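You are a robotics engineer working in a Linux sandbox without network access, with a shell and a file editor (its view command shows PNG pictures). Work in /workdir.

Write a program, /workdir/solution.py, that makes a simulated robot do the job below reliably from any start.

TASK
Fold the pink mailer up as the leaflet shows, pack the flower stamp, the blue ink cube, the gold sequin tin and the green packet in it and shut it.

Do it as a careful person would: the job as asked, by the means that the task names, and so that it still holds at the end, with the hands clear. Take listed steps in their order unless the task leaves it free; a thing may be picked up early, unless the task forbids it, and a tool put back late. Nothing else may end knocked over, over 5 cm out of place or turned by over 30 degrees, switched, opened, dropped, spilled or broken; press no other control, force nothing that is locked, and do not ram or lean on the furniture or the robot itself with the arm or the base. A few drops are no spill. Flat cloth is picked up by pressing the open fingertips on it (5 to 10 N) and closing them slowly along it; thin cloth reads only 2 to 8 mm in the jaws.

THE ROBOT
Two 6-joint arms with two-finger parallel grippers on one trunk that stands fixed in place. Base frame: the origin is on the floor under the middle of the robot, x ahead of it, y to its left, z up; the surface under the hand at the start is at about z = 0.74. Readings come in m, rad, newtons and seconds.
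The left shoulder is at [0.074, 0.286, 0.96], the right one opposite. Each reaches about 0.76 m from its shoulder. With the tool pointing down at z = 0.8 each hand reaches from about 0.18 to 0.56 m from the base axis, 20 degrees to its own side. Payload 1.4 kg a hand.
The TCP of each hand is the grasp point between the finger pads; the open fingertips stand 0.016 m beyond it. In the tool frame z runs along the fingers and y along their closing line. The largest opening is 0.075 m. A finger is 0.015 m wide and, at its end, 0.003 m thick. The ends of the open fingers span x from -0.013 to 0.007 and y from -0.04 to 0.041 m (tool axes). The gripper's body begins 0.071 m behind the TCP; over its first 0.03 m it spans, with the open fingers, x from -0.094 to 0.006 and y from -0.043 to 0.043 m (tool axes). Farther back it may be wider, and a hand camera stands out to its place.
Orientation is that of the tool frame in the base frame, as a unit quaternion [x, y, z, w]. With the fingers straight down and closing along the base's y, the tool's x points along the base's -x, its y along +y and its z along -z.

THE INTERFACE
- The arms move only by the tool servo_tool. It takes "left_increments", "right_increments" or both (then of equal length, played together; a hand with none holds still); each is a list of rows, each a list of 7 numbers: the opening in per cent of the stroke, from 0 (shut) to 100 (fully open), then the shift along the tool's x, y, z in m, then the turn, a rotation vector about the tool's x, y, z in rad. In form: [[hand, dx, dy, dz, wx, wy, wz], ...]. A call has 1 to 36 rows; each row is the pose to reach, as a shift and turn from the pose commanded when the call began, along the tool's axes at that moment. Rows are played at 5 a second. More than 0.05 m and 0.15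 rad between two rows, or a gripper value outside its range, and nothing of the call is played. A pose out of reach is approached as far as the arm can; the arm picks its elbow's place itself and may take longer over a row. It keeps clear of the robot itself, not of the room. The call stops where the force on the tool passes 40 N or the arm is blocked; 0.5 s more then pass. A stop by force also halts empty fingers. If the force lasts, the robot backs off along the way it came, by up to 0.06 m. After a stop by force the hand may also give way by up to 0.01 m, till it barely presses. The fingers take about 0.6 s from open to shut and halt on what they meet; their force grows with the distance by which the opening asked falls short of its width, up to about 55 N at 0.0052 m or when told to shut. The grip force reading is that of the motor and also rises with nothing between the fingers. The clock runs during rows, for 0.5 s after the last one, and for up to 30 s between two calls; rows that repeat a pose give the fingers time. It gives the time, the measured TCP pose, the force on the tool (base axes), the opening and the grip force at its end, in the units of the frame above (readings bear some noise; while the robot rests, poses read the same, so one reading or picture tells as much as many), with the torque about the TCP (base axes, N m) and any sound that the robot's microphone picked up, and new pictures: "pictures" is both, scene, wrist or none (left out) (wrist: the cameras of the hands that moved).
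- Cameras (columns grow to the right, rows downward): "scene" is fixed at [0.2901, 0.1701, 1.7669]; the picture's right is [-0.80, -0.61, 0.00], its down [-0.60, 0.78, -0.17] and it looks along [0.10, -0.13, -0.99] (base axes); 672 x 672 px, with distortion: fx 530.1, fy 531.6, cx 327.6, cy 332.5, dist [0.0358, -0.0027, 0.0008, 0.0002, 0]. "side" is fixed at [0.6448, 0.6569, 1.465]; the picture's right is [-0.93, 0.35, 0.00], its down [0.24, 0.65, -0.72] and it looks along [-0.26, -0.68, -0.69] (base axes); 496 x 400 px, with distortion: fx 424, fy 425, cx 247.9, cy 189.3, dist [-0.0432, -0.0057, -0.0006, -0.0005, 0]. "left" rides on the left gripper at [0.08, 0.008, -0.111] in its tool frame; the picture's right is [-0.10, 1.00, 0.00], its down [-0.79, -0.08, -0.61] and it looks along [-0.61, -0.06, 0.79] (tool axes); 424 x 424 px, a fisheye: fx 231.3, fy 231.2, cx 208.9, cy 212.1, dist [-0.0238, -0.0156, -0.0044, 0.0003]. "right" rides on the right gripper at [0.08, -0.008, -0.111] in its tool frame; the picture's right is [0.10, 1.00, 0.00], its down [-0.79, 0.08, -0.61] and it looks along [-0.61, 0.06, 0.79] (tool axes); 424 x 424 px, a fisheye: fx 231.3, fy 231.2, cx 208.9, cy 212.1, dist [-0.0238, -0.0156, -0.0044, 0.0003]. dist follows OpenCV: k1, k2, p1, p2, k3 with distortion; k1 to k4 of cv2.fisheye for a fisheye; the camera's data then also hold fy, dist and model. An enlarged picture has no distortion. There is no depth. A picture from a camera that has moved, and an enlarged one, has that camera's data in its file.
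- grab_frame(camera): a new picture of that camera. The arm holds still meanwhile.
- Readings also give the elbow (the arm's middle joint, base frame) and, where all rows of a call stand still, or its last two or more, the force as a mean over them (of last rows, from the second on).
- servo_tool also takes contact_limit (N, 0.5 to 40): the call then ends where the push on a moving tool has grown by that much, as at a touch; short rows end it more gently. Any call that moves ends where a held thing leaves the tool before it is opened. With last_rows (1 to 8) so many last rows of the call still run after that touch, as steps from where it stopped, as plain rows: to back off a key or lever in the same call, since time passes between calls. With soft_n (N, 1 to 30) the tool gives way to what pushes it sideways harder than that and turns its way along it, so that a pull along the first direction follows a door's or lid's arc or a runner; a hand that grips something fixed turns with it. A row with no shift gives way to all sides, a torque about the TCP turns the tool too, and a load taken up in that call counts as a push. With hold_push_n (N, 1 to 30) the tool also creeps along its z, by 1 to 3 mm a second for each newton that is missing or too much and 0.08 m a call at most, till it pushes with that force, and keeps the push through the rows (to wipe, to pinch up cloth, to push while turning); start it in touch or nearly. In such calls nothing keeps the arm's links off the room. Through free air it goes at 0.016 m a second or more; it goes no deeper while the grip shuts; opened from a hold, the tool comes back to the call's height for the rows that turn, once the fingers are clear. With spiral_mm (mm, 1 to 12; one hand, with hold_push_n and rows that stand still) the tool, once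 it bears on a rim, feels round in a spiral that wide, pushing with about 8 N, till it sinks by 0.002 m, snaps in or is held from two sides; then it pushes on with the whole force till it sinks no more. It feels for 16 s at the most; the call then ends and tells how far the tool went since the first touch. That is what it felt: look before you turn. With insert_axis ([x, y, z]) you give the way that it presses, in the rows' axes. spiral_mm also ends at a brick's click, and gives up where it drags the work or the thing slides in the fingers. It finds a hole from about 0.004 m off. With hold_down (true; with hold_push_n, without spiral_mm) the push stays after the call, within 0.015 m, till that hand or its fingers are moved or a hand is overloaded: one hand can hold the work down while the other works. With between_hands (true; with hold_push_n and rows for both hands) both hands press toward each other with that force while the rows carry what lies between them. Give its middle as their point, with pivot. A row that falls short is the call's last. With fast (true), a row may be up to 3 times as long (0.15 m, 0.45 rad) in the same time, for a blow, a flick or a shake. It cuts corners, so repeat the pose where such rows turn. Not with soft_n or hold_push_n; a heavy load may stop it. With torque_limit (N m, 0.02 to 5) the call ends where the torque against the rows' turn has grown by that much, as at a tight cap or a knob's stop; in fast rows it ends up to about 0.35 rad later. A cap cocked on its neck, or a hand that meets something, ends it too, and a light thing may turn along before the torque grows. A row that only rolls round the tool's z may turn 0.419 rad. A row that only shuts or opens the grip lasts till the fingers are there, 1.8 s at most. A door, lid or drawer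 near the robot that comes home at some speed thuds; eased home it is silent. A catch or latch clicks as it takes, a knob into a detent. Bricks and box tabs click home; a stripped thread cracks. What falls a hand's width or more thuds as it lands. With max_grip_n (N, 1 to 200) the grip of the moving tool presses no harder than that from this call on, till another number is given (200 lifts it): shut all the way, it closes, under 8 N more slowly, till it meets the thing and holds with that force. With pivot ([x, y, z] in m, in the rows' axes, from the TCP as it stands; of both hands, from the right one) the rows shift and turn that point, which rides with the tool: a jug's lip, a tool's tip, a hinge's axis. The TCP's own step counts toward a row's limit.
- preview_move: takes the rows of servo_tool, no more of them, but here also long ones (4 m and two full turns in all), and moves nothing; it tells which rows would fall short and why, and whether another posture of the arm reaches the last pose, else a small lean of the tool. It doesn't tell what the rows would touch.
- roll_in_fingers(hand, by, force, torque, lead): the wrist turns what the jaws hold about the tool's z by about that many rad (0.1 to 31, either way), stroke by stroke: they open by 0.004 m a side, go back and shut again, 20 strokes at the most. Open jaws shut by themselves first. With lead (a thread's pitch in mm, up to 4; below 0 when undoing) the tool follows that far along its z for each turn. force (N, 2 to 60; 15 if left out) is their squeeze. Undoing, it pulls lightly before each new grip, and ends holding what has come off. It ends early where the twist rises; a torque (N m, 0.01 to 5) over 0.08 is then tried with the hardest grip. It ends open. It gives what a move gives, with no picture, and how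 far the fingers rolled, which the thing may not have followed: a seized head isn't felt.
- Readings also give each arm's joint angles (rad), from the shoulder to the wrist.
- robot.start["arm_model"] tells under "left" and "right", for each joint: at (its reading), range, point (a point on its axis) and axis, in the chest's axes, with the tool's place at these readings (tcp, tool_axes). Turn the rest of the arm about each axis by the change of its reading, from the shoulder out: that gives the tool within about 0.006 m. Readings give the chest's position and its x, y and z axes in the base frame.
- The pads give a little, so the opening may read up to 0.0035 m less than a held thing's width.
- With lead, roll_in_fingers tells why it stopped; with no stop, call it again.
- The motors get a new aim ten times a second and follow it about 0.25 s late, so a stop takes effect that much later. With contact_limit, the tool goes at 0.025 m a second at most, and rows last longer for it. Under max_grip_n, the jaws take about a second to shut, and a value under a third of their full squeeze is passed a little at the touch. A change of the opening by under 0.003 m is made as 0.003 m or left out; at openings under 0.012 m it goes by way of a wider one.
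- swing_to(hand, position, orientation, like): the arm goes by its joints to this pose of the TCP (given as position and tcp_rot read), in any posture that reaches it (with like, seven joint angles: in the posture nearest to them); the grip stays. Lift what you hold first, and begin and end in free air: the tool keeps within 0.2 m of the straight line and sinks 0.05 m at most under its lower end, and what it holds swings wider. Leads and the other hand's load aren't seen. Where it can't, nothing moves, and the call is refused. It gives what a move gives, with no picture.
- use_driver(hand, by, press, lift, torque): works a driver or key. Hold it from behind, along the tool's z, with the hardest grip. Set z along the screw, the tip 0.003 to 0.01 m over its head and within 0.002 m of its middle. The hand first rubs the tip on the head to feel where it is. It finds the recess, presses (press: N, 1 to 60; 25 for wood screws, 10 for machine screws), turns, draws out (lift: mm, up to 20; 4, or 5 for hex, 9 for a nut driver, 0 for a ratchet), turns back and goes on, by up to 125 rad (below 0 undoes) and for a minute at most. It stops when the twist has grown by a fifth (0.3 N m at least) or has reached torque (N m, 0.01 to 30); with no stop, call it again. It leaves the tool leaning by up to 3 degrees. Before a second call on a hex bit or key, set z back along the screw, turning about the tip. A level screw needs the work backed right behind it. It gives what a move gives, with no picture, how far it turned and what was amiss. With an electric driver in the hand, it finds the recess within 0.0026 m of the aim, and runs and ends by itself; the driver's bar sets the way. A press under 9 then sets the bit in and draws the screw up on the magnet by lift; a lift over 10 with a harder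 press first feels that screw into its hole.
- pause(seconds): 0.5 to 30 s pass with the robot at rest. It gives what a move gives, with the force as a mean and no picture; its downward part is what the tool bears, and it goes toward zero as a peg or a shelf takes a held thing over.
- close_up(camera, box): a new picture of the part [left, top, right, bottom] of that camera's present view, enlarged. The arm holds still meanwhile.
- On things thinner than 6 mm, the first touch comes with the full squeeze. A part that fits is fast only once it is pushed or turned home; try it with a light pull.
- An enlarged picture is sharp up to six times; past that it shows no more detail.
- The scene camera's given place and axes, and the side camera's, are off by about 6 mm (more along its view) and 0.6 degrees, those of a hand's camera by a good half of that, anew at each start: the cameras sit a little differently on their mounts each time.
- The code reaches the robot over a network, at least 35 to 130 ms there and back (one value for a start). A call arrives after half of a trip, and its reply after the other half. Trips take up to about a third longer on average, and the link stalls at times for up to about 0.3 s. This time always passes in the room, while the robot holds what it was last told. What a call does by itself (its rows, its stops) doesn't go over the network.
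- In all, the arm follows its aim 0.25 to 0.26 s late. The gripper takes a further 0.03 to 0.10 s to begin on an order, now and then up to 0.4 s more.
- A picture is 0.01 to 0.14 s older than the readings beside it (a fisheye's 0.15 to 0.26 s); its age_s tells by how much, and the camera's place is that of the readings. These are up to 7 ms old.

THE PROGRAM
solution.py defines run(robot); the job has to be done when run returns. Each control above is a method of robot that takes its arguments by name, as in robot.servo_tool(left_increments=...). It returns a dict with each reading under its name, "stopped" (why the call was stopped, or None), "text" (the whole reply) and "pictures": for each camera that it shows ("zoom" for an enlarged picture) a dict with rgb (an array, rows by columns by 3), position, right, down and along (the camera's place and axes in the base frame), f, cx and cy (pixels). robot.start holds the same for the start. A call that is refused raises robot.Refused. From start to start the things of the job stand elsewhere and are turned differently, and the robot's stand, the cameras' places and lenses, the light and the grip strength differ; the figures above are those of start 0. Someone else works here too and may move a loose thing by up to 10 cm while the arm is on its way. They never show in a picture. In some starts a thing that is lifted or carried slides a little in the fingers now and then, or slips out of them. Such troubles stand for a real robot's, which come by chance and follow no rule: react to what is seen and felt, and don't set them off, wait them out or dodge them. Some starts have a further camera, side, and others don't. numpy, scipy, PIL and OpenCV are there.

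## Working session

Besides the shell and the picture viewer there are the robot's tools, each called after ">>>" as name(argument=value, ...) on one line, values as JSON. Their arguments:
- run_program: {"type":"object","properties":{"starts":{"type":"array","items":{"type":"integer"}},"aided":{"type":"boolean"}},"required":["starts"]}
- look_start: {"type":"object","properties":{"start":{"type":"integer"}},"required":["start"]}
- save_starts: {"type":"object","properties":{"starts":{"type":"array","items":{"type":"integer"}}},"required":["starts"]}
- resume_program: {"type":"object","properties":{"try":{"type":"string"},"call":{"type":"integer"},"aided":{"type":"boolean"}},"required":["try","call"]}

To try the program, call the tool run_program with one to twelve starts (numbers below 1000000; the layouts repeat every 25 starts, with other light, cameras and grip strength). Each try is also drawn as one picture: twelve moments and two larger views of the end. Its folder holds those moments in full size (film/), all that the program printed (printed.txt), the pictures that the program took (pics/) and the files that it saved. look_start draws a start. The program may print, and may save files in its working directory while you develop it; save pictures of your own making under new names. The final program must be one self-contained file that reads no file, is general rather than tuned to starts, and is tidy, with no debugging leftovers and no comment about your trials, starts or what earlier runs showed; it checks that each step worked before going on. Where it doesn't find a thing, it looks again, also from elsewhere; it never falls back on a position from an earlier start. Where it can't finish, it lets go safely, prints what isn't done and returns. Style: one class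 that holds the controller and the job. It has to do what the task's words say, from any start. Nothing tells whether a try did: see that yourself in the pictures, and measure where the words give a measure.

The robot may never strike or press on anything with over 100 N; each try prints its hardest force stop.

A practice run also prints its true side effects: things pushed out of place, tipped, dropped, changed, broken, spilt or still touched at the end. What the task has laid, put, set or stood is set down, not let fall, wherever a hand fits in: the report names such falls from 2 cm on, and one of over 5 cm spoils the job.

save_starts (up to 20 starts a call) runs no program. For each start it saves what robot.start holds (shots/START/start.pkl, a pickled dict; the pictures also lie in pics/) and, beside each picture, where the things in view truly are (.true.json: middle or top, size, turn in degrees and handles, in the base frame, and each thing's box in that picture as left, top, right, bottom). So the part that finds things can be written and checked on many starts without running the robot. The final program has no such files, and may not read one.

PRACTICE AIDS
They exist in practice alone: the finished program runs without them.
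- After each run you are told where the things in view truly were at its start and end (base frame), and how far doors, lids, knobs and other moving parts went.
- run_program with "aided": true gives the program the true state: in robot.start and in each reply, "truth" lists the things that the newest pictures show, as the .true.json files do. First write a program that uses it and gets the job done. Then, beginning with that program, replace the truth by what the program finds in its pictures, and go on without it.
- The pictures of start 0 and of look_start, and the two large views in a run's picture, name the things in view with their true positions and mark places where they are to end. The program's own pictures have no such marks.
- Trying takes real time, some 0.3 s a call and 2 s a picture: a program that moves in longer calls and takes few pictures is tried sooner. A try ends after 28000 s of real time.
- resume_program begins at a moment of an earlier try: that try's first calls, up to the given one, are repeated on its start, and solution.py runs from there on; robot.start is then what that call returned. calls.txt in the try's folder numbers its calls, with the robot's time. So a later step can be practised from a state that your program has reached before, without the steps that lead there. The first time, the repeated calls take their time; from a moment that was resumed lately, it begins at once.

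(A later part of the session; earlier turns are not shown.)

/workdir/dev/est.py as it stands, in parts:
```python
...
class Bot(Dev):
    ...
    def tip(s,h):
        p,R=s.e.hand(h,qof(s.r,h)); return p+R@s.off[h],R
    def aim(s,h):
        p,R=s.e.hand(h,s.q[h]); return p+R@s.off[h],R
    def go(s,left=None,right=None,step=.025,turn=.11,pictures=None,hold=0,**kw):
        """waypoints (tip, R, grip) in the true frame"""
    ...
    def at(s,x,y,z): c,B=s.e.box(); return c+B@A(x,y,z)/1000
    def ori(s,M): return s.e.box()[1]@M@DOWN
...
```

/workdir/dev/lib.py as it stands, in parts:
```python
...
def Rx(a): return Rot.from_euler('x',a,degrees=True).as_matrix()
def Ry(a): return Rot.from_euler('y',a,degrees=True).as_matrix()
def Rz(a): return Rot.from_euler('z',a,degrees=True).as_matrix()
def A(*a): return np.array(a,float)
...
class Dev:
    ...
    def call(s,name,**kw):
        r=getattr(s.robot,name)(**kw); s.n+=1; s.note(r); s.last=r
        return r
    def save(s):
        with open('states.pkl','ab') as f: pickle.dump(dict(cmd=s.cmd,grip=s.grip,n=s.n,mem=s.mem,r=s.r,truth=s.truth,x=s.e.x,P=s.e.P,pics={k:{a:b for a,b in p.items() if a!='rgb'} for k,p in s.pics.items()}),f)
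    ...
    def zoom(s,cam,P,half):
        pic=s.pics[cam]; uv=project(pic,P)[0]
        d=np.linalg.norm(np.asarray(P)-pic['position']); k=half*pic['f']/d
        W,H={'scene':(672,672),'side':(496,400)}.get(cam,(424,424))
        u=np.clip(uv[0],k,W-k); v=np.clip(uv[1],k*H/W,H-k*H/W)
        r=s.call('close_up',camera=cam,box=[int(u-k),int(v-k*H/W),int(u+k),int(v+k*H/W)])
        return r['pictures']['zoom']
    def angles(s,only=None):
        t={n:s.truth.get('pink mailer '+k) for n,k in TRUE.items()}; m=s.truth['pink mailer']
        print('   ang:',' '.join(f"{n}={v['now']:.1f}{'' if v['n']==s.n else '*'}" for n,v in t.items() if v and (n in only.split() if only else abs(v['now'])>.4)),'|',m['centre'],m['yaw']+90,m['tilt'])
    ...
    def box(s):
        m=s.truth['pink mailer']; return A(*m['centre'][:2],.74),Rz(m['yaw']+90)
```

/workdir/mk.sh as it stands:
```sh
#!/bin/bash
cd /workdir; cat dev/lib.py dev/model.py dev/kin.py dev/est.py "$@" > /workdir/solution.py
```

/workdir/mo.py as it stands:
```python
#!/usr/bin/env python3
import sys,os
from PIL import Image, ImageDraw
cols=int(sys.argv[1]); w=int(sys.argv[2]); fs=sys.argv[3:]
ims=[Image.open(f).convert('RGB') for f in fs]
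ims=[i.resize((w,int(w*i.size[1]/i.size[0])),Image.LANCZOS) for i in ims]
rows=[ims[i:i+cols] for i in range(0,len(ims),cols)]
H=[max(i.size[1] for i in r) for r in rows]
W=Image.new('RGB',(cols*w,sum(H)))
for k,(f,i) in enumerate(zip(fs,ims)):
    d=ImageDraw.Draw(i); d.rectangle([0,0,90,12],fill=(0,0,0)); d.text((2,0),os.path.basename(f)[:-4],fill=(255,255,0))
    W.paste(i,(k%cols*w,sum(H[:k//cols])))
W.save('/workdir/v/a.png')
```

>>> resume_program(try="008_start7", call=5, aided=true)

```text
start 7: the program ran to its end; ended at 32 s after 18 calls; force stops 0; side effects: swap box is still touched; picture: runs/010_start7/film.png
truly, at the start (base frame, m): pink mailer middle [0.342, 0.081, 0.741], turned -82.0 degrees; flower stamp middle [0.481, -0.457, 0.757], turned 6.0 degrees; pink mailer inside top [0.345, 0.082, 0.743], turned -82.0 degrees; blue ink cube middle [0.48, -0.384, 0.757], turned -8.0 degrees; gold sequin tin middle [0.48, -0.31, 0.757], turned 0.0 degrees; green packet middle [0.479, -0.237, 0.757], turned 4.0 degrees; pink mailer front wall middle [0.25, 0.068, 0.741], turned to 0.0 degrees (shut 90.0, open 0.0); pink mailer right front ear middle [0.269, -0.053, 0.741], turned to -0.0 degrees (shut 90.0, open 0.0); pink mailer right outer wall middle [0.36, -0.047, 0.741], turned to 0.0 degrees (shut 90.0, open 0.0); pink mailer right wall top middle [0.365, -0.082, 0.741], turned to 0.0 degrees (shut 90.0, open 0.0); pink mailer left front ear middle [0.233, 0.189, 0.741], turned to -0.0 degrees (shut 90.0, open 0.0); pink mailer back wall middle [0.434, 0.095, 0.741], turned to -0.0 degrees (shut 90.0, open 0.0); pink mailer left outer wall middle [0.323, 0.21, 0.741], turned to 0.0 degrees (shut 90.0, open 0.0);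 pink mailer right inner wall middle [0.37, -0.116, 0.741], turned to 0.0 degrees (shut 90.0, open 0.0); pink mailer right back ear middle [0.45, -0.027, 0.741], turned to 0.0 degrees (shut 90.0, open 0.0); pink mailer left wall top middle [0.318, 0.244, 0.741], turned to 0.0 degrees (shut 90.0, open 0.0)
truly, at the end (base frame, m): pink mailer middle [0.342, 0.081, 0.741], turned -82.0 degrees; flower stamp middle [0.481, -0.457, 0.757], turned 6.0 degrees; pink mailer inside top [0.345, 0.082, 0.743], turned -82.0 degrees; blue ink cube middle [0.48, -0.384, 0.757], turned -8.0 degrees; gold sequin tin middle [0.48, -0.31, 0.757], turned 0.0 degrees; green packet middle [0.479, -0.237, 0.757], turned 4.0 degrees; pink mailer right inner wall middle [0.37, -0.116, 0.743], turned to 0.7 degrees (shut 90.0, open 0.0); pink mailer right wall top middle [0.365, -0.082, 0.742], turned to 0.8 degrees (shut 90.0, open 0.0); pink mailer left outer wall middle [0.323, 0.21, 0.741], turned to 0.0 degrees (shut 90.0, open 0.0); pink mailer right outer wall middle [0.36, -0.048, 0.742], turned to 0.5 degrees (shut 90.0, open 0.0); pink mailer front wall middle [0.25, 0.068, 0.741], turned to 0.0 degrees (shut 90.0, open 0.0); pink mailer back wall middle [0.434, 0.095, 0.741], turned to 0.0 degrees (shut 90.0, open 0.0); pink mailer left wall top middle [0.318, 0.244, 0.741], turned to -0.0 degrees (shut 90.0, open 0.0); pink mailer left back ear middle [0.414, 0.215, 0.741], turned to 0.0 degrees (shut 90.0, open 0.0); pink mailer left front ear middle [0.233, 0.189, 0.742], turned to 0.0 degrees (shut 90.0, open 0.0); pink mailer right front ear middle [0.269, -0.053, 0.742], turned to 0.0 degrees (shut 90.0, open 0.0)
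truly, parts that move: pink mailer front wall turns from 90 (shut) to 0 (open) degrees: 0 at the start, 0 to 0 on the way, 0 at the end; pink mailer right front ear turns from 90 (shut) to 0 (open) degrees: -0 at the start, -0 to -0 on the way, 0 at the end; pink mailer right outer wall turns from 90 (shut) to 0 (open) degrees: 0 at the start, 0 to 1.8 on the way, 0.5 at the end; pink mailer right wall top turns from 90 (shut) to 0 (open) degrees: 0 at the start, 0 to 0.8 on the way, 0.8 at the end; pink mailer left front ear turns from 90 (shut) to 0 (open) degrees: -0 at the start, -0 to -0 on the way, 0 at the end; pink mailer back wall turns from 90 (shut) to 0 (open) degrees: -0 at the start, -0 to -0 on the way, 0 at the end; pink mailer left outer wall turns from 90 (shut) to 0 (open) degrees: 0 at the start, 0 to 0 on the way, 0 at the end; pink mailer right inner wall turns from 90 (shut) to 0 (open) degrees: 0 at the start, 0 to 0.7 on the way, 0.7 at the end
p=45.2 q=[0.23 0.75 1.77 0.66 1.06 0.04]
#8 t=20.3 l tip=[-0.9 40.4  2.8] err=[-0.9  0.4  2.8] rot=0.2 F=[0.1 3.4 9.4] gap=0.0 q=[0.35 0.54 2.18 0.23 1.26 0.55]
#8 t=20.3 r tip=[  -0.4 -232.6   -0.6] err=[-0.3  0.4  1.4] rot=0.1 F=[0.1 0.2 0.7] gap=45.2 q=[0.23 0.77 1.77 0.63 1.06 0.04]
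#10 t=21.4 r tip=[  -0.5 -231.    -1. ] err=[-0.5 -1.   0.5] rot=0.1 F=[-0.4  0.8  0.5] gap=45.2 q=[0.24 0.77 1.77 0.63 1.06 0.05]
   ang: outerR=0.0 topR=-0.0 innerR=-0.0 | [0.342, 0.081, 0.741] 8.0 0
#11 t=22.4 r tip=[  -0.8 -227.8   -0.5] err=[-0.8 -0.8  1. ] rot=0.0 F=[-0.3 -0.2 -0.2] gap=45.2 q=[0.24 0.77 1.77 0.63 1.06 0.06]
   ang: outerR=0.0 topR=-0.0 innerR=-0.0 | [0.342, 0.081, 0.741] 8.0 0
#12 t=23.4 r tip=[  -0.2 -225.5   -0.7] err=[-0.2 -1.5  0.8] rot=0.2 F=[-0.4 -1.5 -0.4] gap=45.2 q=[0.25 0.77 1.77 0.62 1.06 0.06]
   ang: outerR=0.0 topR=-0.0 innerR=-0.0 | [0.342, 0.081, 0.741] 8.0 0
#13 t=24.4 r tip=[  -1.  -225.4   -1.7] err=[-1.  -4.4 -0.2] rot=0.5 F=[-0.1 -5.2  7.1] gap=45.2 q=[0.25 0.77 1.77 0.62 1.07 0.07]
   ang: outerR=0.0 topR=-0.0 innerR=-0.0 | [0.342, 0.081, 0.741] 8.0 0
#15 t=25.2 r tip=[  -0.5 -224.8   -0.8] err=[-0.4 -3.9 -1.8] rot=0.7 F=[ 1.  -2.5  0.5] gap=45.6 q=[0.26 0.77 1.77 0.62 1.07 0.07]
   ang: outerR=0.0 topR=-0.0 innerR=-0.0 | [0.342, 0.081, 0.741] 8.0 0
#16 t=26.0 r tip=[  -0.7 -225.     1. ] err=[-0.7 -4.1 -2. ] rot=0.9 F=[ 1.4 -1.4 -0.7] gap=45.6 q=[0.26 0.76 1.77 0.62 1.08 0.07]
   ang: outerR=0.5 topR=-0.0 innerR=-0.0 | [0.342, 0.081, 0.741] 8.0 0
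#17 t=26.8 r tip=[  -1.  -225.     2.7] err=[-1.  -4.2 -2.3] rot=0.9 F=[-1.1 -2.8 -1. ] gap=45.6 q=[0.26 0.76 1.77 0.63 1.08 0.07]
   ang: outerR=1.3 topR=0.2 innerR=0.1 | [0.342, 0.081, 0.741] 8.0 0
#18 t=27.8 r tip=[  -1.  -225.     4.9] err=[-1.  -4.4 -3.1] rot=0.9 F=[ 0.  -1.8 -0.3] gap=45.6 q=[0.26 0.75 1.77 0.64 1.08 0.07]
   ang: outerR=1.8 topR=0.6 innerR=0.4 | [0.342, 0.081, 0.741] 8.0 0
#20 t=28.9 r tip=[  -0.2 -222.5    9.9] err=[-0.2 -2.5 -2.1] rot=0.7 F=[ 1.4 -0.2 -0.2] gap=45.2 q=[0.26 0.74 1.76 0.65 1.07 0.08]
   ang: outerR=0.5 topR=0.8 innerR=0.7 | [0.342, 0.081, 0.741] 8.0 0
#21 t=30.1 r tip=[   0.2 -220.9   17.7] err=[ 0.2 -2.6 -2.3] rot=0.6 F=[ 0.4 -0.3  0.5] gap=45.2 q=[0.26 0.72 1.76 0.67 1.07 0.08]
   ang: outerR=0.5 topR=0.8 innerR=0.7 | [0.342, 0.081, 0.741] 8.0 0
#22 t=31.9 r tip=[   0.6 -215.2   32.2] err=[ 0.6 -2.3 -2.8] rot=0.4 F=[ 0.2  0.2 -0.6] gap=45.2 q=[0.28 0.69 1.74 0.71 1.07 0.1 ]
   ang: outerR=0.5 topR=0.8 innerR=0.7 | [0.342, 0.081, 0.741] 8.0 0
```

```bash
cd /workdir; R=$(ls -d runs/* | tail -1); head -8 $R/printed.txt; python3 mo.py 2 500 $(ls $R/pics/*zoom*.png)
```

```text
#6 t=17.5 r tip=[  -0.6 -245.5   49.7] err=[-0.6 -0.5 -0.3] rot=0.3 F=[-0.8 -0.7 -0.4] gap=45.2 q=[ 0.15  0.68  1.74  0.8   1.05 -0.05]
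#7 t=19.1 l tip=[ 0.1 41.   8. ] err=[ 0.1  1.  -0. ] rot=0.4 F=[-0.4  0.2  1.1] gap=0.0 q=[0.35 0.52 2.18 0.25 1.26 0.55]
#7 t=19.1 r tip=[   0.1 -233.3    7.8] err=[ 0.1 -0.3  1.8] rot=0.2 F=[ 0.1 -0.3  1.1] gap=45.2 q=[0.23 0.75 1.77 0.66 1.06 0.04]
#8 t=20.3 l tip=[-0.9 40.4  2.8] err=[-0.9  0.4  2.8] rot=0.2 F=[0.1 3.4 9.4] gap=0.0 q=[0.35 0.54 2.18 0.23 1.26 0.55]
#8 t=20.3 r tip=[  -0.4 -232.6   -0.6] err=[-0.3  0.4  1.4] rot=0.1 F=[0.1 0.2 0.7] gap=45.2 q=[0.23 0.77 1.77 0.63 1.06 0.04]
#10 t=21.4 r tip=[  -0.5 -231.    -1. ] err=[-0.5 -1.   0.5] rot=0.1 F=[-0.4  0.8  0.5] gap=45.2 q=[0.24 0.77 1.77 0.63 1.06 0.05]
   ang: outerR=0.0 topR=-0.0 innerR=-0.0 | [0.342, 0.081, 0.741] 8.0 0
#11 t=22.4 r tip=[  -0.8 -227.8   -0.5] err=[-0.8 -0.8  1. ] rot=0.0 F=[-0.3 -0.2 -0.2] gap=45.2 q=[0.24 0.77 1.77 0.63 1.06 0.06]
```

View /workdir/v/a.png

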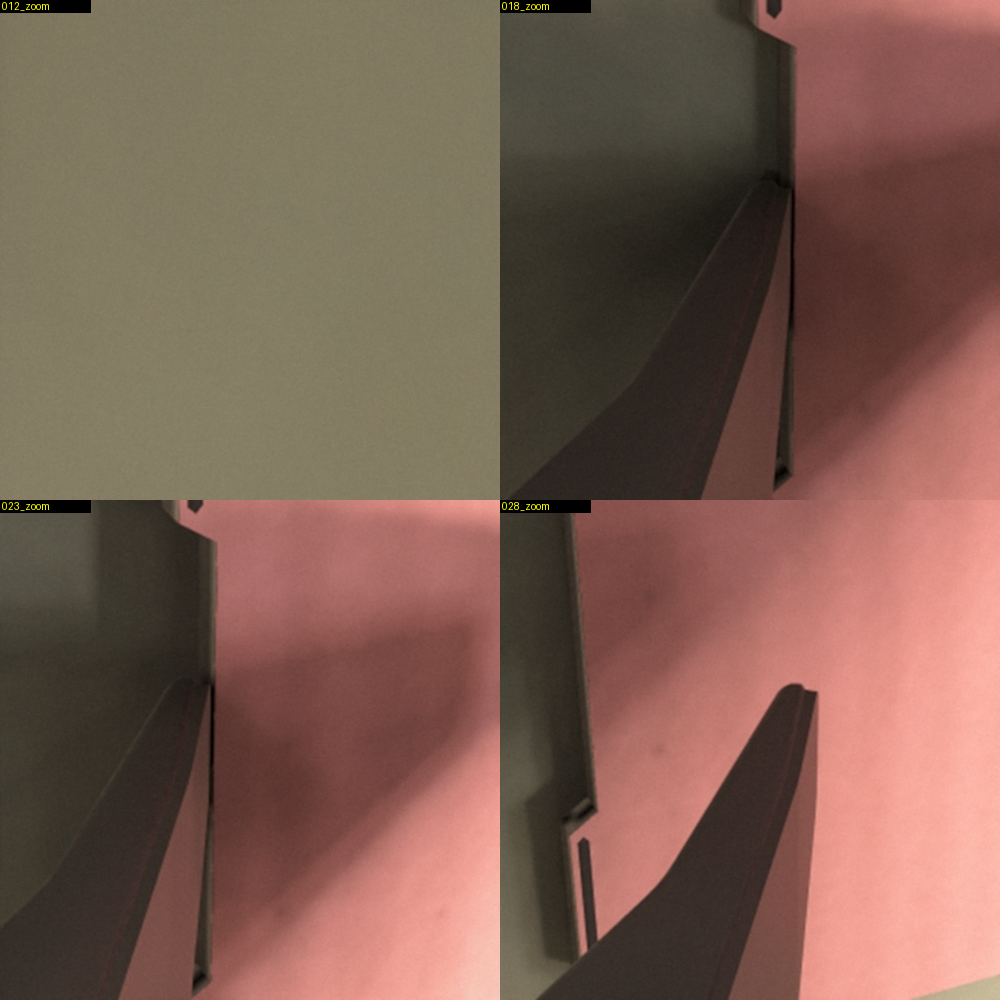

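```bash
cd /workdir; cat > dev/e5.py <<'E'
def run(robot):
    d=Bot(robot,('008_start7',5))
    RL=d.ori(Rx(-20)); RR=d.ori(Rx(12)); O='outerR topR innerR'
    d.go(right=[(None,RR,60)],hold=2)
    d.off['right']=A(0,-.0225,.012)
    d.go(left=[(d.at(0,40,8),)],right=[(d.at(0,-232,30),),(d.at(0,-232,6),)],hold=2)
    d.go(left=[(d.at(0,40,-1),)],right=[(d.at(0,-232,0),)],hold=2)
    d.go(right=[(d.at(0,-231,-2),)],hold=2)
    for y in(-226,-222,-218):
        d.go(right=[(d.at(0,y,0),)],hold=1,step=.004,pictures='wrist'); d.angles(O)
    d.zoom('right',d.at(0,-228,0),.02)
    for z in(6,12,20,30,45,60):
        d.go(right=[(d.at(0,-218+z*z/150,z),)],step=.006,pictures='wrist'); d.angles(O)
        if z in(12,30,60): d.zoom('right',d.at(0,-222+z*z/150,z),.03)
    d.save()
    d.go(right=[(d.at(0,-250,60),)],pictures='both'); d.angles(O)
    for t in (2,10): d.call('pause',seconds=t); d.call('grab_frame',camera='right'); d.angles(O)
E
./mk.sh dev/e5.py
```

```text
(no output)
```

>>> resume_program(try="008_start7", call=5, aided=true)

```text
start 7: the program ran to its end; ended at 46 s after 22 calls; force stops 0; side effects: swap box is still touched; picture: runs/011_start7/film.png
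truly, at the start (base frame, m): pink mailer middle [0.342, 0.081, 0.741], turned -82.0 degrees; flower stamp middle [0.481, -0.457, 0.757], turned 6.0 degrees; pink mailer inside top [0.345, 0.082, 0.743], turned -82.0 degrees; blue ink cube middle [0.48, -0.384, 0.757], turned -8.0 degrees; gold sequin tin middle [0.48, -0.31, 0.757], turned 0.0 degrees; green packet middle [0.479, -0.237, 0.757], turned 4.0 degrees; pink mailer front wall middle [0.25, 0.068, 0.741], turned to 0.0 degrees (shut 90.0, open 0.0); pink mailer right front ear middle [0.269, -0.053, 0.741], turned to -0.0 degrees (shut 90.0, open 0.0); pink mailer right outer wall middle [0.36, -0.047, 0.741], turned to 0.0 degrees (shut 90.0, open 0.0); pink mailer right wall top middle [0.365, -0.082, 0.741], turned to 0.0 degrees (shut 90.0, open 0.0); pink mailer left front ear middle [0.233, 0.189, 0.741], turned to -0.0 degrees (shut 90.0, open 0.0); pink mailer back wall middle [0.434, 0.095, 0.741], turned to -0.0 degrees (shut 90.0, open 0.0); pink mailer left outer wall middle [0.323, 0.21, 0.741], turned to 0.0 degrees (shut 90.0, open 0.0); pink mailer right inner wall middle [0.37, -0.116, 0.741], turned to 0.0 degrees (shut 90.0, open 0.0); pink mailer right back ear middle [0.45, -0.027, 0.741], turned to 0.0 degrees (shut 90.0, open 0.0); pink mailer left wall top middle [0.318, 0.244, 0.741], turned to 0.0 degrees (shut 90.0, open 0.0)
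truly, at the end (base frame, m): pink mailer middle [0.341, 0.081, 0.741], turned -82.0 degrees; flower stamp middle [0.481, -0.457, 0.757], turned 6.0 degrees; pink mailer inside top [0.345, 0.081, 0.743], turned -82.0 degrees; blue ink cube middle [0.48, -0.384, 0.757], turned -8.0 degrees; gold sequin tin middle [0.48, -0.31, 0.757], turned 0.0 degrees; green packet middle [0.479, -0.237, 0.757], turned 4.0 degrees; pink mailer left outer wall middle [0.323, 0.209, 0.741], turned to 0.0 degrees (shut 90.0, open 0.0); pink mailer right inner wall middle [0.37, -0.116, 0.742], turned to -1.6 degrees (shut 90.0, open 0.0); pink mailer right wall top middle [0.365, -0.082, 0.742], turned to 1.5 degrees (shut 90.0, open 0.0); pink mailer back wall middle [0.434, 0.094, 0.741], turned to 0.0 degrees (shut 90.0, open 0.0); pink mailer front wall middle [0.25, 0.067, 0.741], turned to 0.0 degrees (shut 90.0, open 0.0); pink mailer left wall top middle [0.318, 0.244, 0.742], turned to -0.0 degrees (shut 90.0, open 0.0); pink mailer left back ear middle [0.414, 0.215, 0.741], turned to 0.0 degrees (shut 90.0, open 0.0); pink mailer left front ear middle [0.233, 0.189, 0.742], turned to 0.0 degrees (shut 90.0, open 0.0); pink mailer right outer wall middle [0.36, -0.048, 0.742], turned to 0.0 degrees (shut 90.0, open 0.0); pink mailer left inner wall middle [0.313, 0.278, 0.742], turned to -0.0 degrees (shut 90.0, open 0.0)
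truly, parts that move: pink mailer front wall turns from 90 (shut) to 0 (open) degrees: 0 at the start, 0 to 0 on the way, 0 at the end; pink mailer right front ear turns from 90 (shut) to 0 (open) degrees: -0 at the start, -0 to -0 on the way, 0 at the end; pink mailer right outer wall turns from 90 (shut) to 0 (open) degrees: 0 at the start, 0 to 10.4 on the way, 0 at the end; pink mailer right wall top turns from 90 (shut) to 0 (open) degrees: 0 at the start, 0 to 17.6 on the way, 1.5 at the end; pink mailer left front ear turns from 90 (shut) to 0 (open) degrees: -0 at the start, -0 to -0 on the way, 0 at the end; pink mailer back wall turns from 90 (shut) to 0 (open) degrees: -0 at the start, -0 to -0 on the way, 0 at the end; pink mailer left outer wall turns from 90 (shut) to 0 (open) degrees: 0 at the start, 0 to 0 on the way, 0 at the end; pink mailer right inner wall turns from 90 (shut) to 0 (open) degrees: 0 at the start, -1.6 to 14.6 on the way, -1.6 at the end
  0.3  3.4] rot=0.3 F=[0.5 2.7 9.9] gap=0.0 q=[0.35 0.54 2.18 0.23 1.26 0.55]
#8 t=20.3 r tip=[  -1.2 -232.     1.8] err=[-1.1  0.   1.8] rot=0.2 F=[-0.6 -0.4  2.9] gap=45.2 q=[0.37 0.76 1.71 0.7  1.38 0.18]
#9 t=21.5 r tip=[  -0.9 -231.5    1.8] err=[-0.9 -0.5  3.8] rot=0.2 F=[-1.  -0.1  7.2] gap=45.2 q=[0.38 0.77 1.71 0.7  1.38 0.18]
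#10 t=22.7 r tip=[  -1.6 -230.2    1.6] err=[-1.6 -4.2  1.6] rot=0.8 F=[-0.6 -2.2  4.5] gap=45.2 q=[0.38 0.77 1.7  0.7  1.39 0.18]
   ang: outerR=0.0 topR=-0.0 innerR=-0.0 | [0.342, 0.081, 0.741] 8.0 0
#11 t=23.7 r tip=[  -1.5 -229.5    1.8] err=[-1.5 -7.5  1.8] rot=1.5 F=[ 0.3 -2.9  4.2] gap=45.2 q=[0.39 0.77 1.7  0.71 1.4  0.19]
   ang: outerR=0.0 topR=-0.0 innerR=-0.0 | [0.342, 0.081, 0.741] 8.0 0
#12 t=24.7 r tip=[  -1.7 -228.7    1.9] err=[ -1.7 -10.7   1.9] rot=2.4 F=[-1.1 -4.7  5.7] gap=45.6 q=[0.4  0.77 1.7  0.71 1.42 0.19]
   ang: outerR=0.0 topR=-0.0 innerR=-0.0 | [0.342, 0.081, 0.741] 8.0 0
#14 t=25.7 r tip=[  -2.3 -225.4    4.2] err=[-2.2 -7.6 -1.8] rot=1.8 F=[-0.5 -2.7 -0.1] gap=45.6 q=[0.4  0.77 1.69 0.73 1.4  0.2 ]
   ang: outerR=0.8 topR=-0.0 innerR=-0.0 | [0.342, 0.081, 0.741] 8.0 0
#15 t=26.7 r tip=[  -2.6 -224.7    9.1] err=[-2.5 -7.6 -2.9] rot=1.8 F=[-0.2 -2.3 -0.9] gap=45.6 q=[0.4  0.76 1.69 0.74 1.4  0.2 ]
   ang: outerR=2.1 topR=0.8 innerR=0.5 | [0.342, 0.081, 0.741] 8.0 0
#17 t=27.8 r tip=[  -1.9 -224.1   17. ] err=[-1.8 -8.8 -3. ] rot=2.0 F=[ 0.1 -3.   0. ] gap=45.6 q=[0.41 0.74 1.67 0.77 1.41 0.2 ]
   ang: outerR=4.0 topR=2.6 innerR=2.2 | [0.342, 0.081, 0.741] 8.0 0
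#18 t=28.8 r tip=[  -2.4 -221.7   27.5] err=[-2.3 -9.7 -2.5] rot=2.5 F=[ 0.2 -3.8  0.2] gap=45.6 q=[0.42 0.72 1.66 0.8  1.42 0.21]
   ang: outerR=5.7 topR=5.5 innerR=5.1 | [0.342, 0.081, 0.741] 8.0 0
#20 t=30.1 r tip=[  -1.9 -216.6   43.5] err=[ -1.9 -12.1  -1.5] rot=2.9 F=[ 0.2 -3.5  0.7] gap=45.6 q=[0.43 0.7  1.63 0.85 1.42 0.22]
   ang: outerR=8.2 topR=10.3 innerR=9.8 | [0.342, 0.081, 0.741] 8.0 0
#21 t=31.4 r tip=[  -2.2 -206.5   59. ] err=[ -2.2 -12.5  -1. ] rot=3.1 F=[-0.5 -4.5  0.8] gap=45.6 q=[0.46 0.68 1.6  0.91 1.43 0.25]
   ang: outerR=10.4 topR=17.6 innerR=14.6 | [0.342, 0.081, 0.741] 8.0 0
#23 t=32.7 r tip=[  -0.4 -250.9   59.7] err=[-0.4 -0.9 -0.3] rot=0.5 F=[ 0.7 -0.6  0.3] gap=45.2 q=[0.33 0.64 1.67 0.88 1.38 0.13]
   ang: outerR=0.0 topR=1.5 innerR=-1.6 | [0.342, 0.081, 0.741] 8.0 0
   ang: outerR=0.0 topR=1.5 innerR=-1.6 | [0.342, 0.081, 0.741] 8.0 0
   ang: outerR=0.0 topR=1.5 innerR=-1.6 | [0.341, 0.081, 0.741] 8.0 0
```

```bash
cd /workdir; R=$(ls -d runs/* | tail -1); head -8 $R/printed.txt; python3 mo.py 2 450 $(ls $R/pics/*zoom*.png)
```

```text
#6 t=17.5 r tip=[  -0.4 -245.2   48.4] err=[-0.4 -0.2 -1.6] rot=0.3 F=[ 0.3 -0.1 -0.4] gap=45.2 q=[0.28 0.65 1.7  0.84 1.37 0.08]
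#7 t=19.1 l tip=[ 0.8 40.7  9.7] err=[0.8 0.7 1.7] rot=0.5 F=[-0.6 -0.  -0. ] gap=0.0 q=[0.35 0.51 2.18 0.25 1.26 0.54]
#7 t=19.1 r tip=[  -0.9 -231.9    7.5] err=[-0.9  0.1  1.5] rot=0.2 F=[-0.   0.4 -0.4] gap=45.2 q=[0.37 0.75 1.71 0.71 1.38 0.18]
#8 t=20.3 l tip=[-0.  40.3  2.4] err=[-0.   0.3  3.4] rot=0.3 F=[0.5 2.7 9.9] gap=0.0 q=[0.35 0.54 2.18 0.23 1.26 0.55]
#8 t=20.3 r tip=[  -1.2 -232.     1.8] err=[-1.1  0.   1.8] rot=0.2 F=[-0.6 -0.4  2.9] gap=45.2 q=[0.37 0.76 1.71 0.7  1.38 0.18]
#9 t=21.5 r tip=[  -0.9 -231.5    1.8] err=[-0.9 -0.5  3.8] rot=0.2 F=[-1.  -0.1  7.2] gap=45.2 q=[0.38 0.77 1.71 0.7  1.38 0.18]
#10 t=22.7 r tip=[  -1.6 -230.2    1.6] err=[-1.6 -4.2  1.6] rot=0.8 F=[-0.6 -2.2  4.5] gap=45.2 q=[0.38 0.77 1.7  0.7  1.39 0.18]
   ang: outerR=0.0 topR=-0.0 innerR=-0.0 | [0.342, 0.081, 0.741] 8.0 0
```

View /workdir/v/a.png

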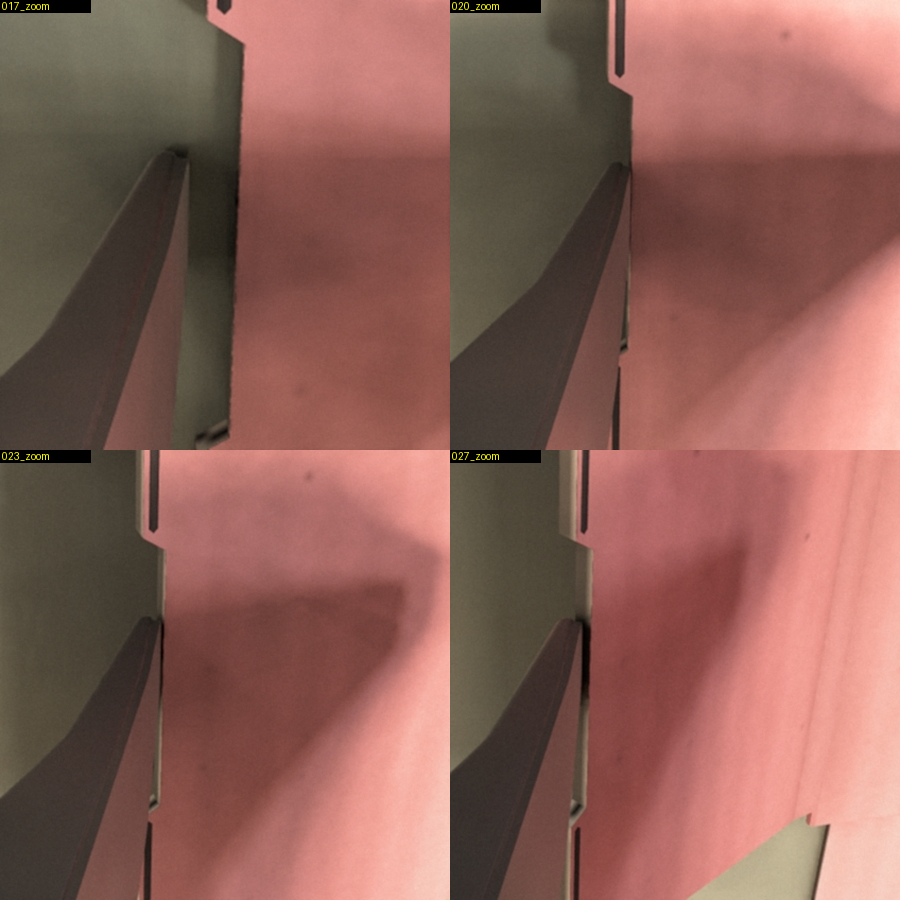

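```bash
cd /workdir; cat > dev/e6.py <<'E'
def run(robot):
    d=Bot(robot,('008_start7',5))
    RL=d.ori(Rx(-30)); RR=d.ori(Ry(-10)@Rz(90)); O='front'
    d.go(left=[(d.at(30,70,40),RL)],right=[(d.at(-60,-150,70),None,60),(d.at(-105,-45,40),RR)],hold=1)
    d.off['right']=A(0,.0225,.0135)
    d.go(left=[(d.at(30,70,8),)],right=[(d.at(-128,-45,8),)],hold=2)
    d.go(left=[(d.at(30,70,-1),)],right=[(d.at(-128,-45,0),)],hold=2)
    d.go(right=[(d.at(-128,-45,-2),)],hold=2,pictures='wrist')
    d.zoom('right',d.at(-124,-45,0),.02)
    def arc(a,k=8,dn=0): a=np.radians(a); return d.at(-61.5-62.8*np.cos(a)+k,-45,1.5+62.8*np.sin(a)-dn)
    for x in(-121,-115):
        d.go(right=[(d.at(x,-45,0),)],hold=1,step=.004,pictures='wrist'); d.angles(O)
    for a in(10,25,40,55,65):
        d.go(right=[(arc(a),)],step=.006,pictures='wrist'); d.angles(O)
    d.zoom('right',arc(65,0),.03)
    d.save()
    d.go(right=[(arc(65,0,-20),)],pictures='both'); d.angles(O)
    for t in (2,10): d.call('pause',seconds=t); d.call('grab_frame',camera='right'); d.angles(O)
    d.save()
E
./mk.sh dev/e6.py
```

```text
(no output)
```

>>> resume_program(try="008_start7", call=5, aided=true)

```text
start 7: the program ran to its end; ended at 47 s after 18 calls; force stops 0; side effects: swap box is still touched; picture: runs/012_start7/film.png
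truly, at the start (base frame, m): pink mailer middle [0.342, 0.081, 0.741], turned -82.0 degrees; flower stamp middle [0.481, -0.457, 0.757], turned 6.0 degrees; pink mailer inside top [0.345, 0.082, 0.743], turned -82.0 degrees; blue ink cube middle [0.48, -0.384, 0.757], turned -8.0 degrees; gold sequin tin middle [0.48, -0.31, 0.757], turned 0.0 degrees; green packet middle [0.479, -0.237, 0.757], turned 4.0 degrees; pink mailer front wall middle [0.25, 0.068, 0.741], turned to 0.0 degrees (shut 90.0, open 0.0); pink mailer right front ear middle [0.269, -0.053, 0.741], turned to -0.0 degrees (shut 90.0, open 0.0); pink mailer right outer wall middle [0.36, -0.047, 0.741], turned to 0.0 degrees (shut 90.0, open 0.0); pink mailer right wall top middle [0.365, -0.082, 0.741], turned to 0.0 degrees (shut 90.0, open 0.0); pink mailer left front ear middle [0.233, 0.189, 0.741], turned to -0.0 degrees (shut 90.0, open 0.0); pink mailer back wall middle [0.434, 0.095, 0.741], turned to -0.0 degrees (shut 90.0, open 0.0); pink mailer left outer wall middle [0.323, 0.21, 0.741], turned to 0.0 degrees (shut 90.0, open 0.0); pink mailer right inner wall middle [0.37, -0.116, 0.741], turned to 0.0 degrees (shut 90.0, open 0.0); pink mailer right back ear middle [0.45, -0.027, 0.741], turned to 0.0 degrees (shut 90.0, open 0.0); pink mailer left wall top middle [0.318, 0.244, 0.741], turned to 0.0 degrees (shut 90.0, open 0.0)
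truly, at the end (base frame, m): pink mailer middle [0.342, 0.079, 0.741], turned -81.0 degrees; flower stamp middle [0.481, -0.457, 0.757], turned 6.0 degrees; pink mailer inside top [0.346, 0.08, 0.743], turned -81.0 degrees; blue ink cube middle [0.48, -0.384, 0.757], turned -8.0 degrees; gold sequin tin middle [0.48, -0.31, 0.757], turned 0.0 degrees; green packet middle [0.479, -0.237, 0.757], turned 4.0 degrees; pink mailer left outer wall middle [0.322, 0.208, 0.741], turned to 0.0 degrees (shut 90.0, open 0.0); pink mailer left back ear middle [0.414, 0.214, 0.742], turned to 0.0 degrees (shut 90.0, open 0.0); pink mailer left wall top middle [0.317, 0.242, 0.742], turned to -0.0 degrees (shut 90.0, open 0.0); pink mailer back wall middle [0.434, 0.094, 0.741], turned to 0.0 degrees (shut 90.0, open 0.0); pink mailer front wall middle [0.251, 0.065, 0.742], turned to 0.6 degrees (shut 90.0, open 0.0); pink mailer right front ear middle [0.271, -0.056, 0.742], turned to -0.0 degrees (shut 90.0, open 0.0); pink mailer left inner wall middle [0.312, 0.276, 0.742], turned to -0.0 degrees (shut 90.0, open 0.0); pink mailer left front ear middle [0.233, 0.186, 0.742], turned to -0.0 degrees (shut 90.0, open 0.0); pink mailer right outer wall middle [0.362, -0.049, 0.742], turned to -0.0 degrees (shut 90.0, open 0.0); pink mailer left lid wing middle [0.509, 0.217, 0.742], turned to 0.0 degrees (shut 90.0, open 0.0)
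truly, parts that move: pink mailer front wall turns from 90 (shut) to 0 (open) degrees: 0 at the start, 0 to 0.6 on the way, 0.6 at the end; pink mailer right front ear turns from 90 (shut) to 0 (open) degrees: -0 at the start, -0 to -0 on the way, -0 at the end; pink mailer right outer wall turns from 90 (shut) to 0 (open) degrees: 0 at the start, 0 to 0 on the way, -0 at the end; pink mailer right wall top turns from 90 (shut) to 0 (open) degrees: 0 at the start, 0 to 0 on the way, -0 at the end; pink mailer left front ear turns from 90 (shut) to 0 (open) degrees: -0 at the start, -0 to -0 on the way, -0 at the end; pink mailer back wall turns from 90 (shut) to 0 (open) degrees: -0 at the start, -0 to -0 on the way, 0 at the end; pink mailer left outer wall turns from 90 (shut) to 0 (open) degrees: 0 at the start, 0 to 0 on the way, 0 at the end; pink mailer right inner wall turns from 90 (shut) to 0 (open) degrees: 0 at the start, 0 to 0 on the way, 0 at the end
#6 t=21.0 l tip=[29.9 71.4 40.3] err=[-0.1  1.4  0.3] rot=0.2 F=[-0.7  0.1 -0.1] gap=0.0 q=[0.14 0.48 2.14 0.34 1.07 0.36]
#6 t=21.0 r tip=[-105.   -45.    40.3] err=[ 0.  -0.   0.3] rot=0.4 F=[-0.6  0.3  0.4] gap=45.2 q=[ 1.15  0.65  1.72  0.75  1.72 -0.63]
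#7 t=22.3 l tip=[30.4 70.9  8.5] err=[0.4 0.9 0.5] rot=0.3 F=[-0.2  0.5 -0.2] gap=0.0 q=[0.14 0.57 2.16 0.22 1.07 0.36]
#7 t=22.3 r tip=[-128.1  -44.7    8.2] err=[-0.1  0.3  0.2] rot=0.4 F=[-0.1  0.3 -0.4] gap=45.2 q=[ 1.15  0.72  1.75  0.65  1.72 -0.63]
#8 t=23.5 l tip=[29.3 69.3  2.6] err=[-0.7 -0.7  3.6] rot=0.7 F=[0.1 1.9 7. ] gap=0.0 q=[0.14 0.6  2.16 0.2  1.05 0.36]
#8 t=23.5 r tip=[-128.3  -45.2    2.5] err=[-0.3 -0.2  2.5] rot=0.3 F=[-1.3 -0.3  9. ] gap=45.2 q=[ 1.15  0.73  1.75  0.64  1.72 -0.63]
#9 t=24.7 r tip=[-128.3  -45.1    2.5] err=[-0.3 -0.1  4.5] rot=0.3 F=[-2.   0.4 13. ] gap=45.2 q=[ 1.15  0.73  1.75  0.64  1.72 -0.63]
#11 t=26.0 r tip=[-126.5  -45.1    3.2] err=[-5.5 -0.1  3.2] rot=1.1 F=[-3.4  0.4  8.2] gap=45.6 q=[ 1.14  0.74  1.74  0.66  1.71 -0.63]
   ang: front=0.0 | [0.342, 0.08, 0.741] 8.0 0
#12 t=27.2 r tip=[-126.1  -44.3    3. ] err=[-11.1   0.7   3. ] rot=2.5 F=[-5.2  0.3  7.6] gap=45.6 q=[ 1.13  0.75  1.72  0.68  1.69 -0.64]
   ang: front=0.0 | [0.342, 0.08, 0.741] 8.0 0
#13 t=28.4 r tip=[-118.5  -44.7   10.8] err=[-3.1  0.3 -1.6] rot=0.8 F=[ 0.1 -0.1 -0.2] gap=45.2 q=[ 1.13  0.73  1.71  0.68  1.72 -0.64]
   ang: front=0.6 | [0.342, 0.08, 0.741] 9.0 0
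#14 t=29.6 r tip=[-111.2  -44.6   26.8] err=[-0.8  0.4 -1.3] rot=0.5 F=[ 0.2 -0.  -0.5] gap=45.2 q=[ 1.11  0.7   1.68  0.73  1.72 -0.66]
   ang: front=0.6 | [0.342, 0.08, 0.741] 9.0 0
#15 t=30.7 r tip=[-103.5  -44.1   39.8] err=[-1.9  0.9 -2.1] rot=0.4 F=[-0.6 -0.2 -1.1] gap=45.2 q=[ 1.1   0.7   1.64  0.78  1.72 -0.68]
   ang: front=0.6 | [0.342, 0.08, 0.741] 9.0 0
#16 t=31.9 r tip=[-90.7 -44.8  50.6] err=[-1.1  0.3 -2.4] rot=0.2 F=[ 1.   0.2 -0.6] gap=45.2 q=[ 1.08  0.7   1.58  0.83  1.72 -0.7 ]
   ang: front=0.6 | [0.342, 0.079, 0.741] 9.0 0
#17 t=32.9 r tip=[-80.4 -43.5  57.4] err=[-0.4  1.6 -1. ] rot=0.3 F=[-0.2 -0.6 -0.2] gap=45.2 q=[ 1.06  0.71  1.54  0.86  1.72 -0.72]
   ang: front=0.6 | [0.342, 0.079, 0.741] 9.0 0
#19 t=33.8 r tip=[-88.6 -44.2  76.8] err=[-0.5  0.8 -1.6] rot=0.2 F=[ 0.5  0.9 -1.3] gap=45.2 q=[ 1.07  0.66  1.54  0.91  1.72 -0.71]
   ang: front=0.6 | [0.342, 0.079, 0.741] 9.0 0
   ang: front=0.6 | [0.342, 0.079, 0.741] 9.0 0
   ang: front=0.6 | [0.342, 0.079, 0.741] 9.0 0
```

```bash
cd /workdir; R=$(ls -d runs/* | tail -1); head -6 $R/printed.txt; python3 mo.py 2 450 $(ls $R/pics/*zoom*.png) $(ls $R/pics/*scene*.png | tail -1) $(ls $R/pics/*right*.png | tail -1)
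```

```text
#6 t=21.0 l tip=[29.9 71.4 40.3] err=[-0.1  1.4  0.3] rot=0.2 F=[-0.7  0.1 -0.1] gap=0.0 q=[0.14 0.48 2.14 0.34 1.07 0.36]
#6 t=21.0 r tip=[-105.   -45.    40.3] err=[ 0.  -0.   0.3] rot=0.4 F=[-0.6  0.3  0.4] gap=45.2 q=[ 1.15  0.65  1.72  0.75  1.72 -0.63]
#7 t=22.3 l tip=[30.4 70.9  8.5] err=[0.4 0.9 0.5] rot=0.3 F=[-0.2  0.5 -0.2] gap=0.0 q=[0.14 0.57 2.16 0.22 1.07 0.36]
#7 t=22.3 r tip=[-128.1  -44.7    8.2] err=[-0.1  0.3  0.2] rot=0.4 F=[-0.1  0.3 -0.4] gap=45.2 q=[ 1.15  0.72  1.75  0.65  1.72 -0.63]
#8 t=23.5 l tip=[29.3 69.3  2.6] err=[-0.7 -0.7  3.6] rot=0.7 F=[0.1 1.9 7. ] gap=0.0 q=[0.14 0.6  2.16 0.2  1.05 0.36]
#8 t=23.5 r tip=[-128.3  -45.2    2.5] err=[-0.3 -0.2  2.5] rot=0.3 F=[-1.3 -0.3  9. ] gap=45.2 q=[ 1.15  0.73  1.75  0.64  1.72 -0.63]
```

View /workdir/v/a.png

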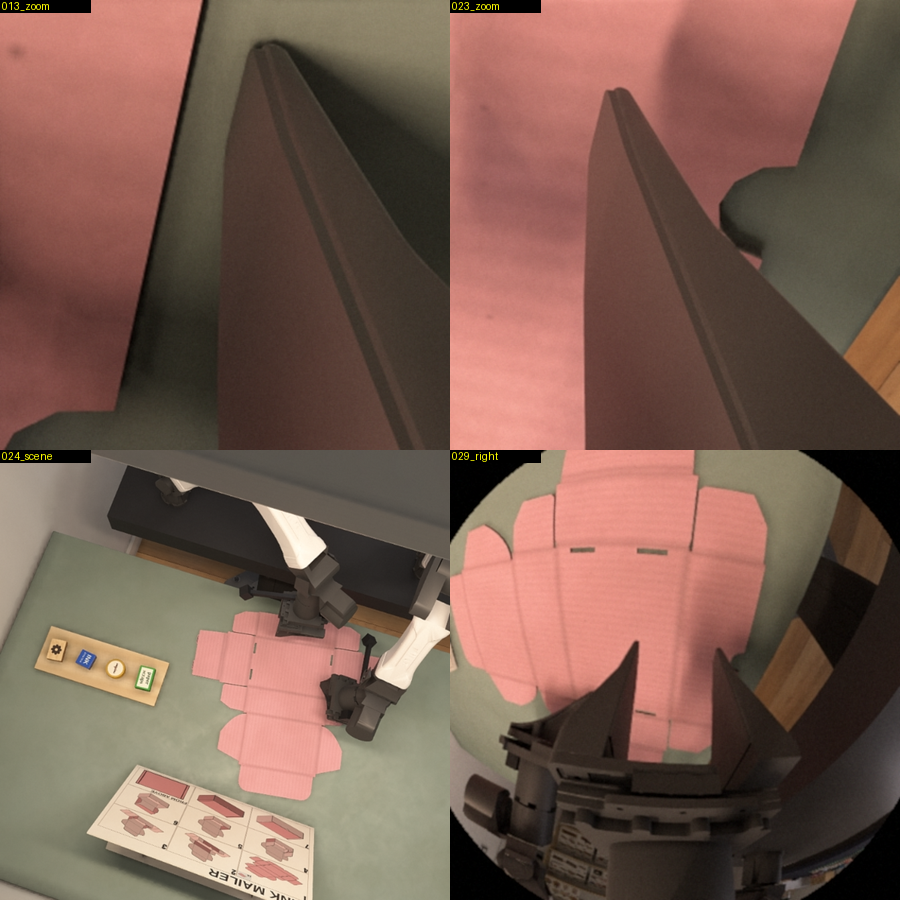

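```bash
cd /workdir; cat > dev/help.py <<'E'
def loc(d,h): c,B=d.e.box(); return (d.tip(h)[0]-c)@B*1000
def laim(d,h): c,B=d.e.box(); return (d.aim(h)[0]-c)@B*1000
def touch(d,h,x,y,z=4,need=3.):
    for k in range(8):
        d.go(**{h:[(d.at(x,y,z),)]},hold=1)
        if loc(d,h)[2]-z>need: break
        z-=2
    return loc(d,h)[2]
def hover(d,h,x,y,z0):
    z=z0+1
    for k in range(8):
        d.go(**{h:[(d.at(x,y,z),)]},hold=1)
        if loc(d,h)[2]>z0+.25: break
        z+=.8
    return z
E
cat > dev/e6.py <<'E'
def run(robot):
    d=Bot(robot,('008_start7',5))
    RL=d.ori(Rx(-30)@Rz(-90)); RR=d.ori(Ry(-8)@Rz(90)); O='front'
    d.go(left=[(d.at(15,50,40),RL,100)],right=[(d.at(-60,-150,70),None,60),(d.at(-105,-45,40),RR)],hold=1)
    d.off['right']=A(0,.0225,.016)
    d.go(left=[(d.at(15,50,8),)],right=[(d.at(-127,-45,8),)],hold=2)
    d.go(left=[(d.at(15,50,-1),)],hold=2)
    z0=touch(d,'right',-127,-45); d.off['right']=A(0,.0225,.016+z0/1000); hover(d,'right',-127,-45,0)
    def arc(a,k=10,dn=0): a=np.radians(a); return d.at(-61.5-62.8*np.cos(a)+k,-45,1.5+62.8*np.sin(a)-dn)
    for x in(-120,-113):
        d.go(right=[(d.at(x,-45,1),)],hold=1,step=.004,pictures='wrist'); d.angles(O)
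    for a in(10,25,40,55,65):
        d.go(right=[(arc(a),)],step=.006,pictures='wrist'); d.angles(O)
    d.zoom('right',arc(65,0),.03)
    d.save()
    d.go(right=[(arc(65,0,-20),)],pictures='both'); d.angles(O)
    for t in (2,10): d.call('pause',seconds=t); d.call('grab_frame',camera='right'); d.angles(O)
    d.save()
E
./mk.sh dev/help.py dev/e6.py
```

```text
(no output)
```

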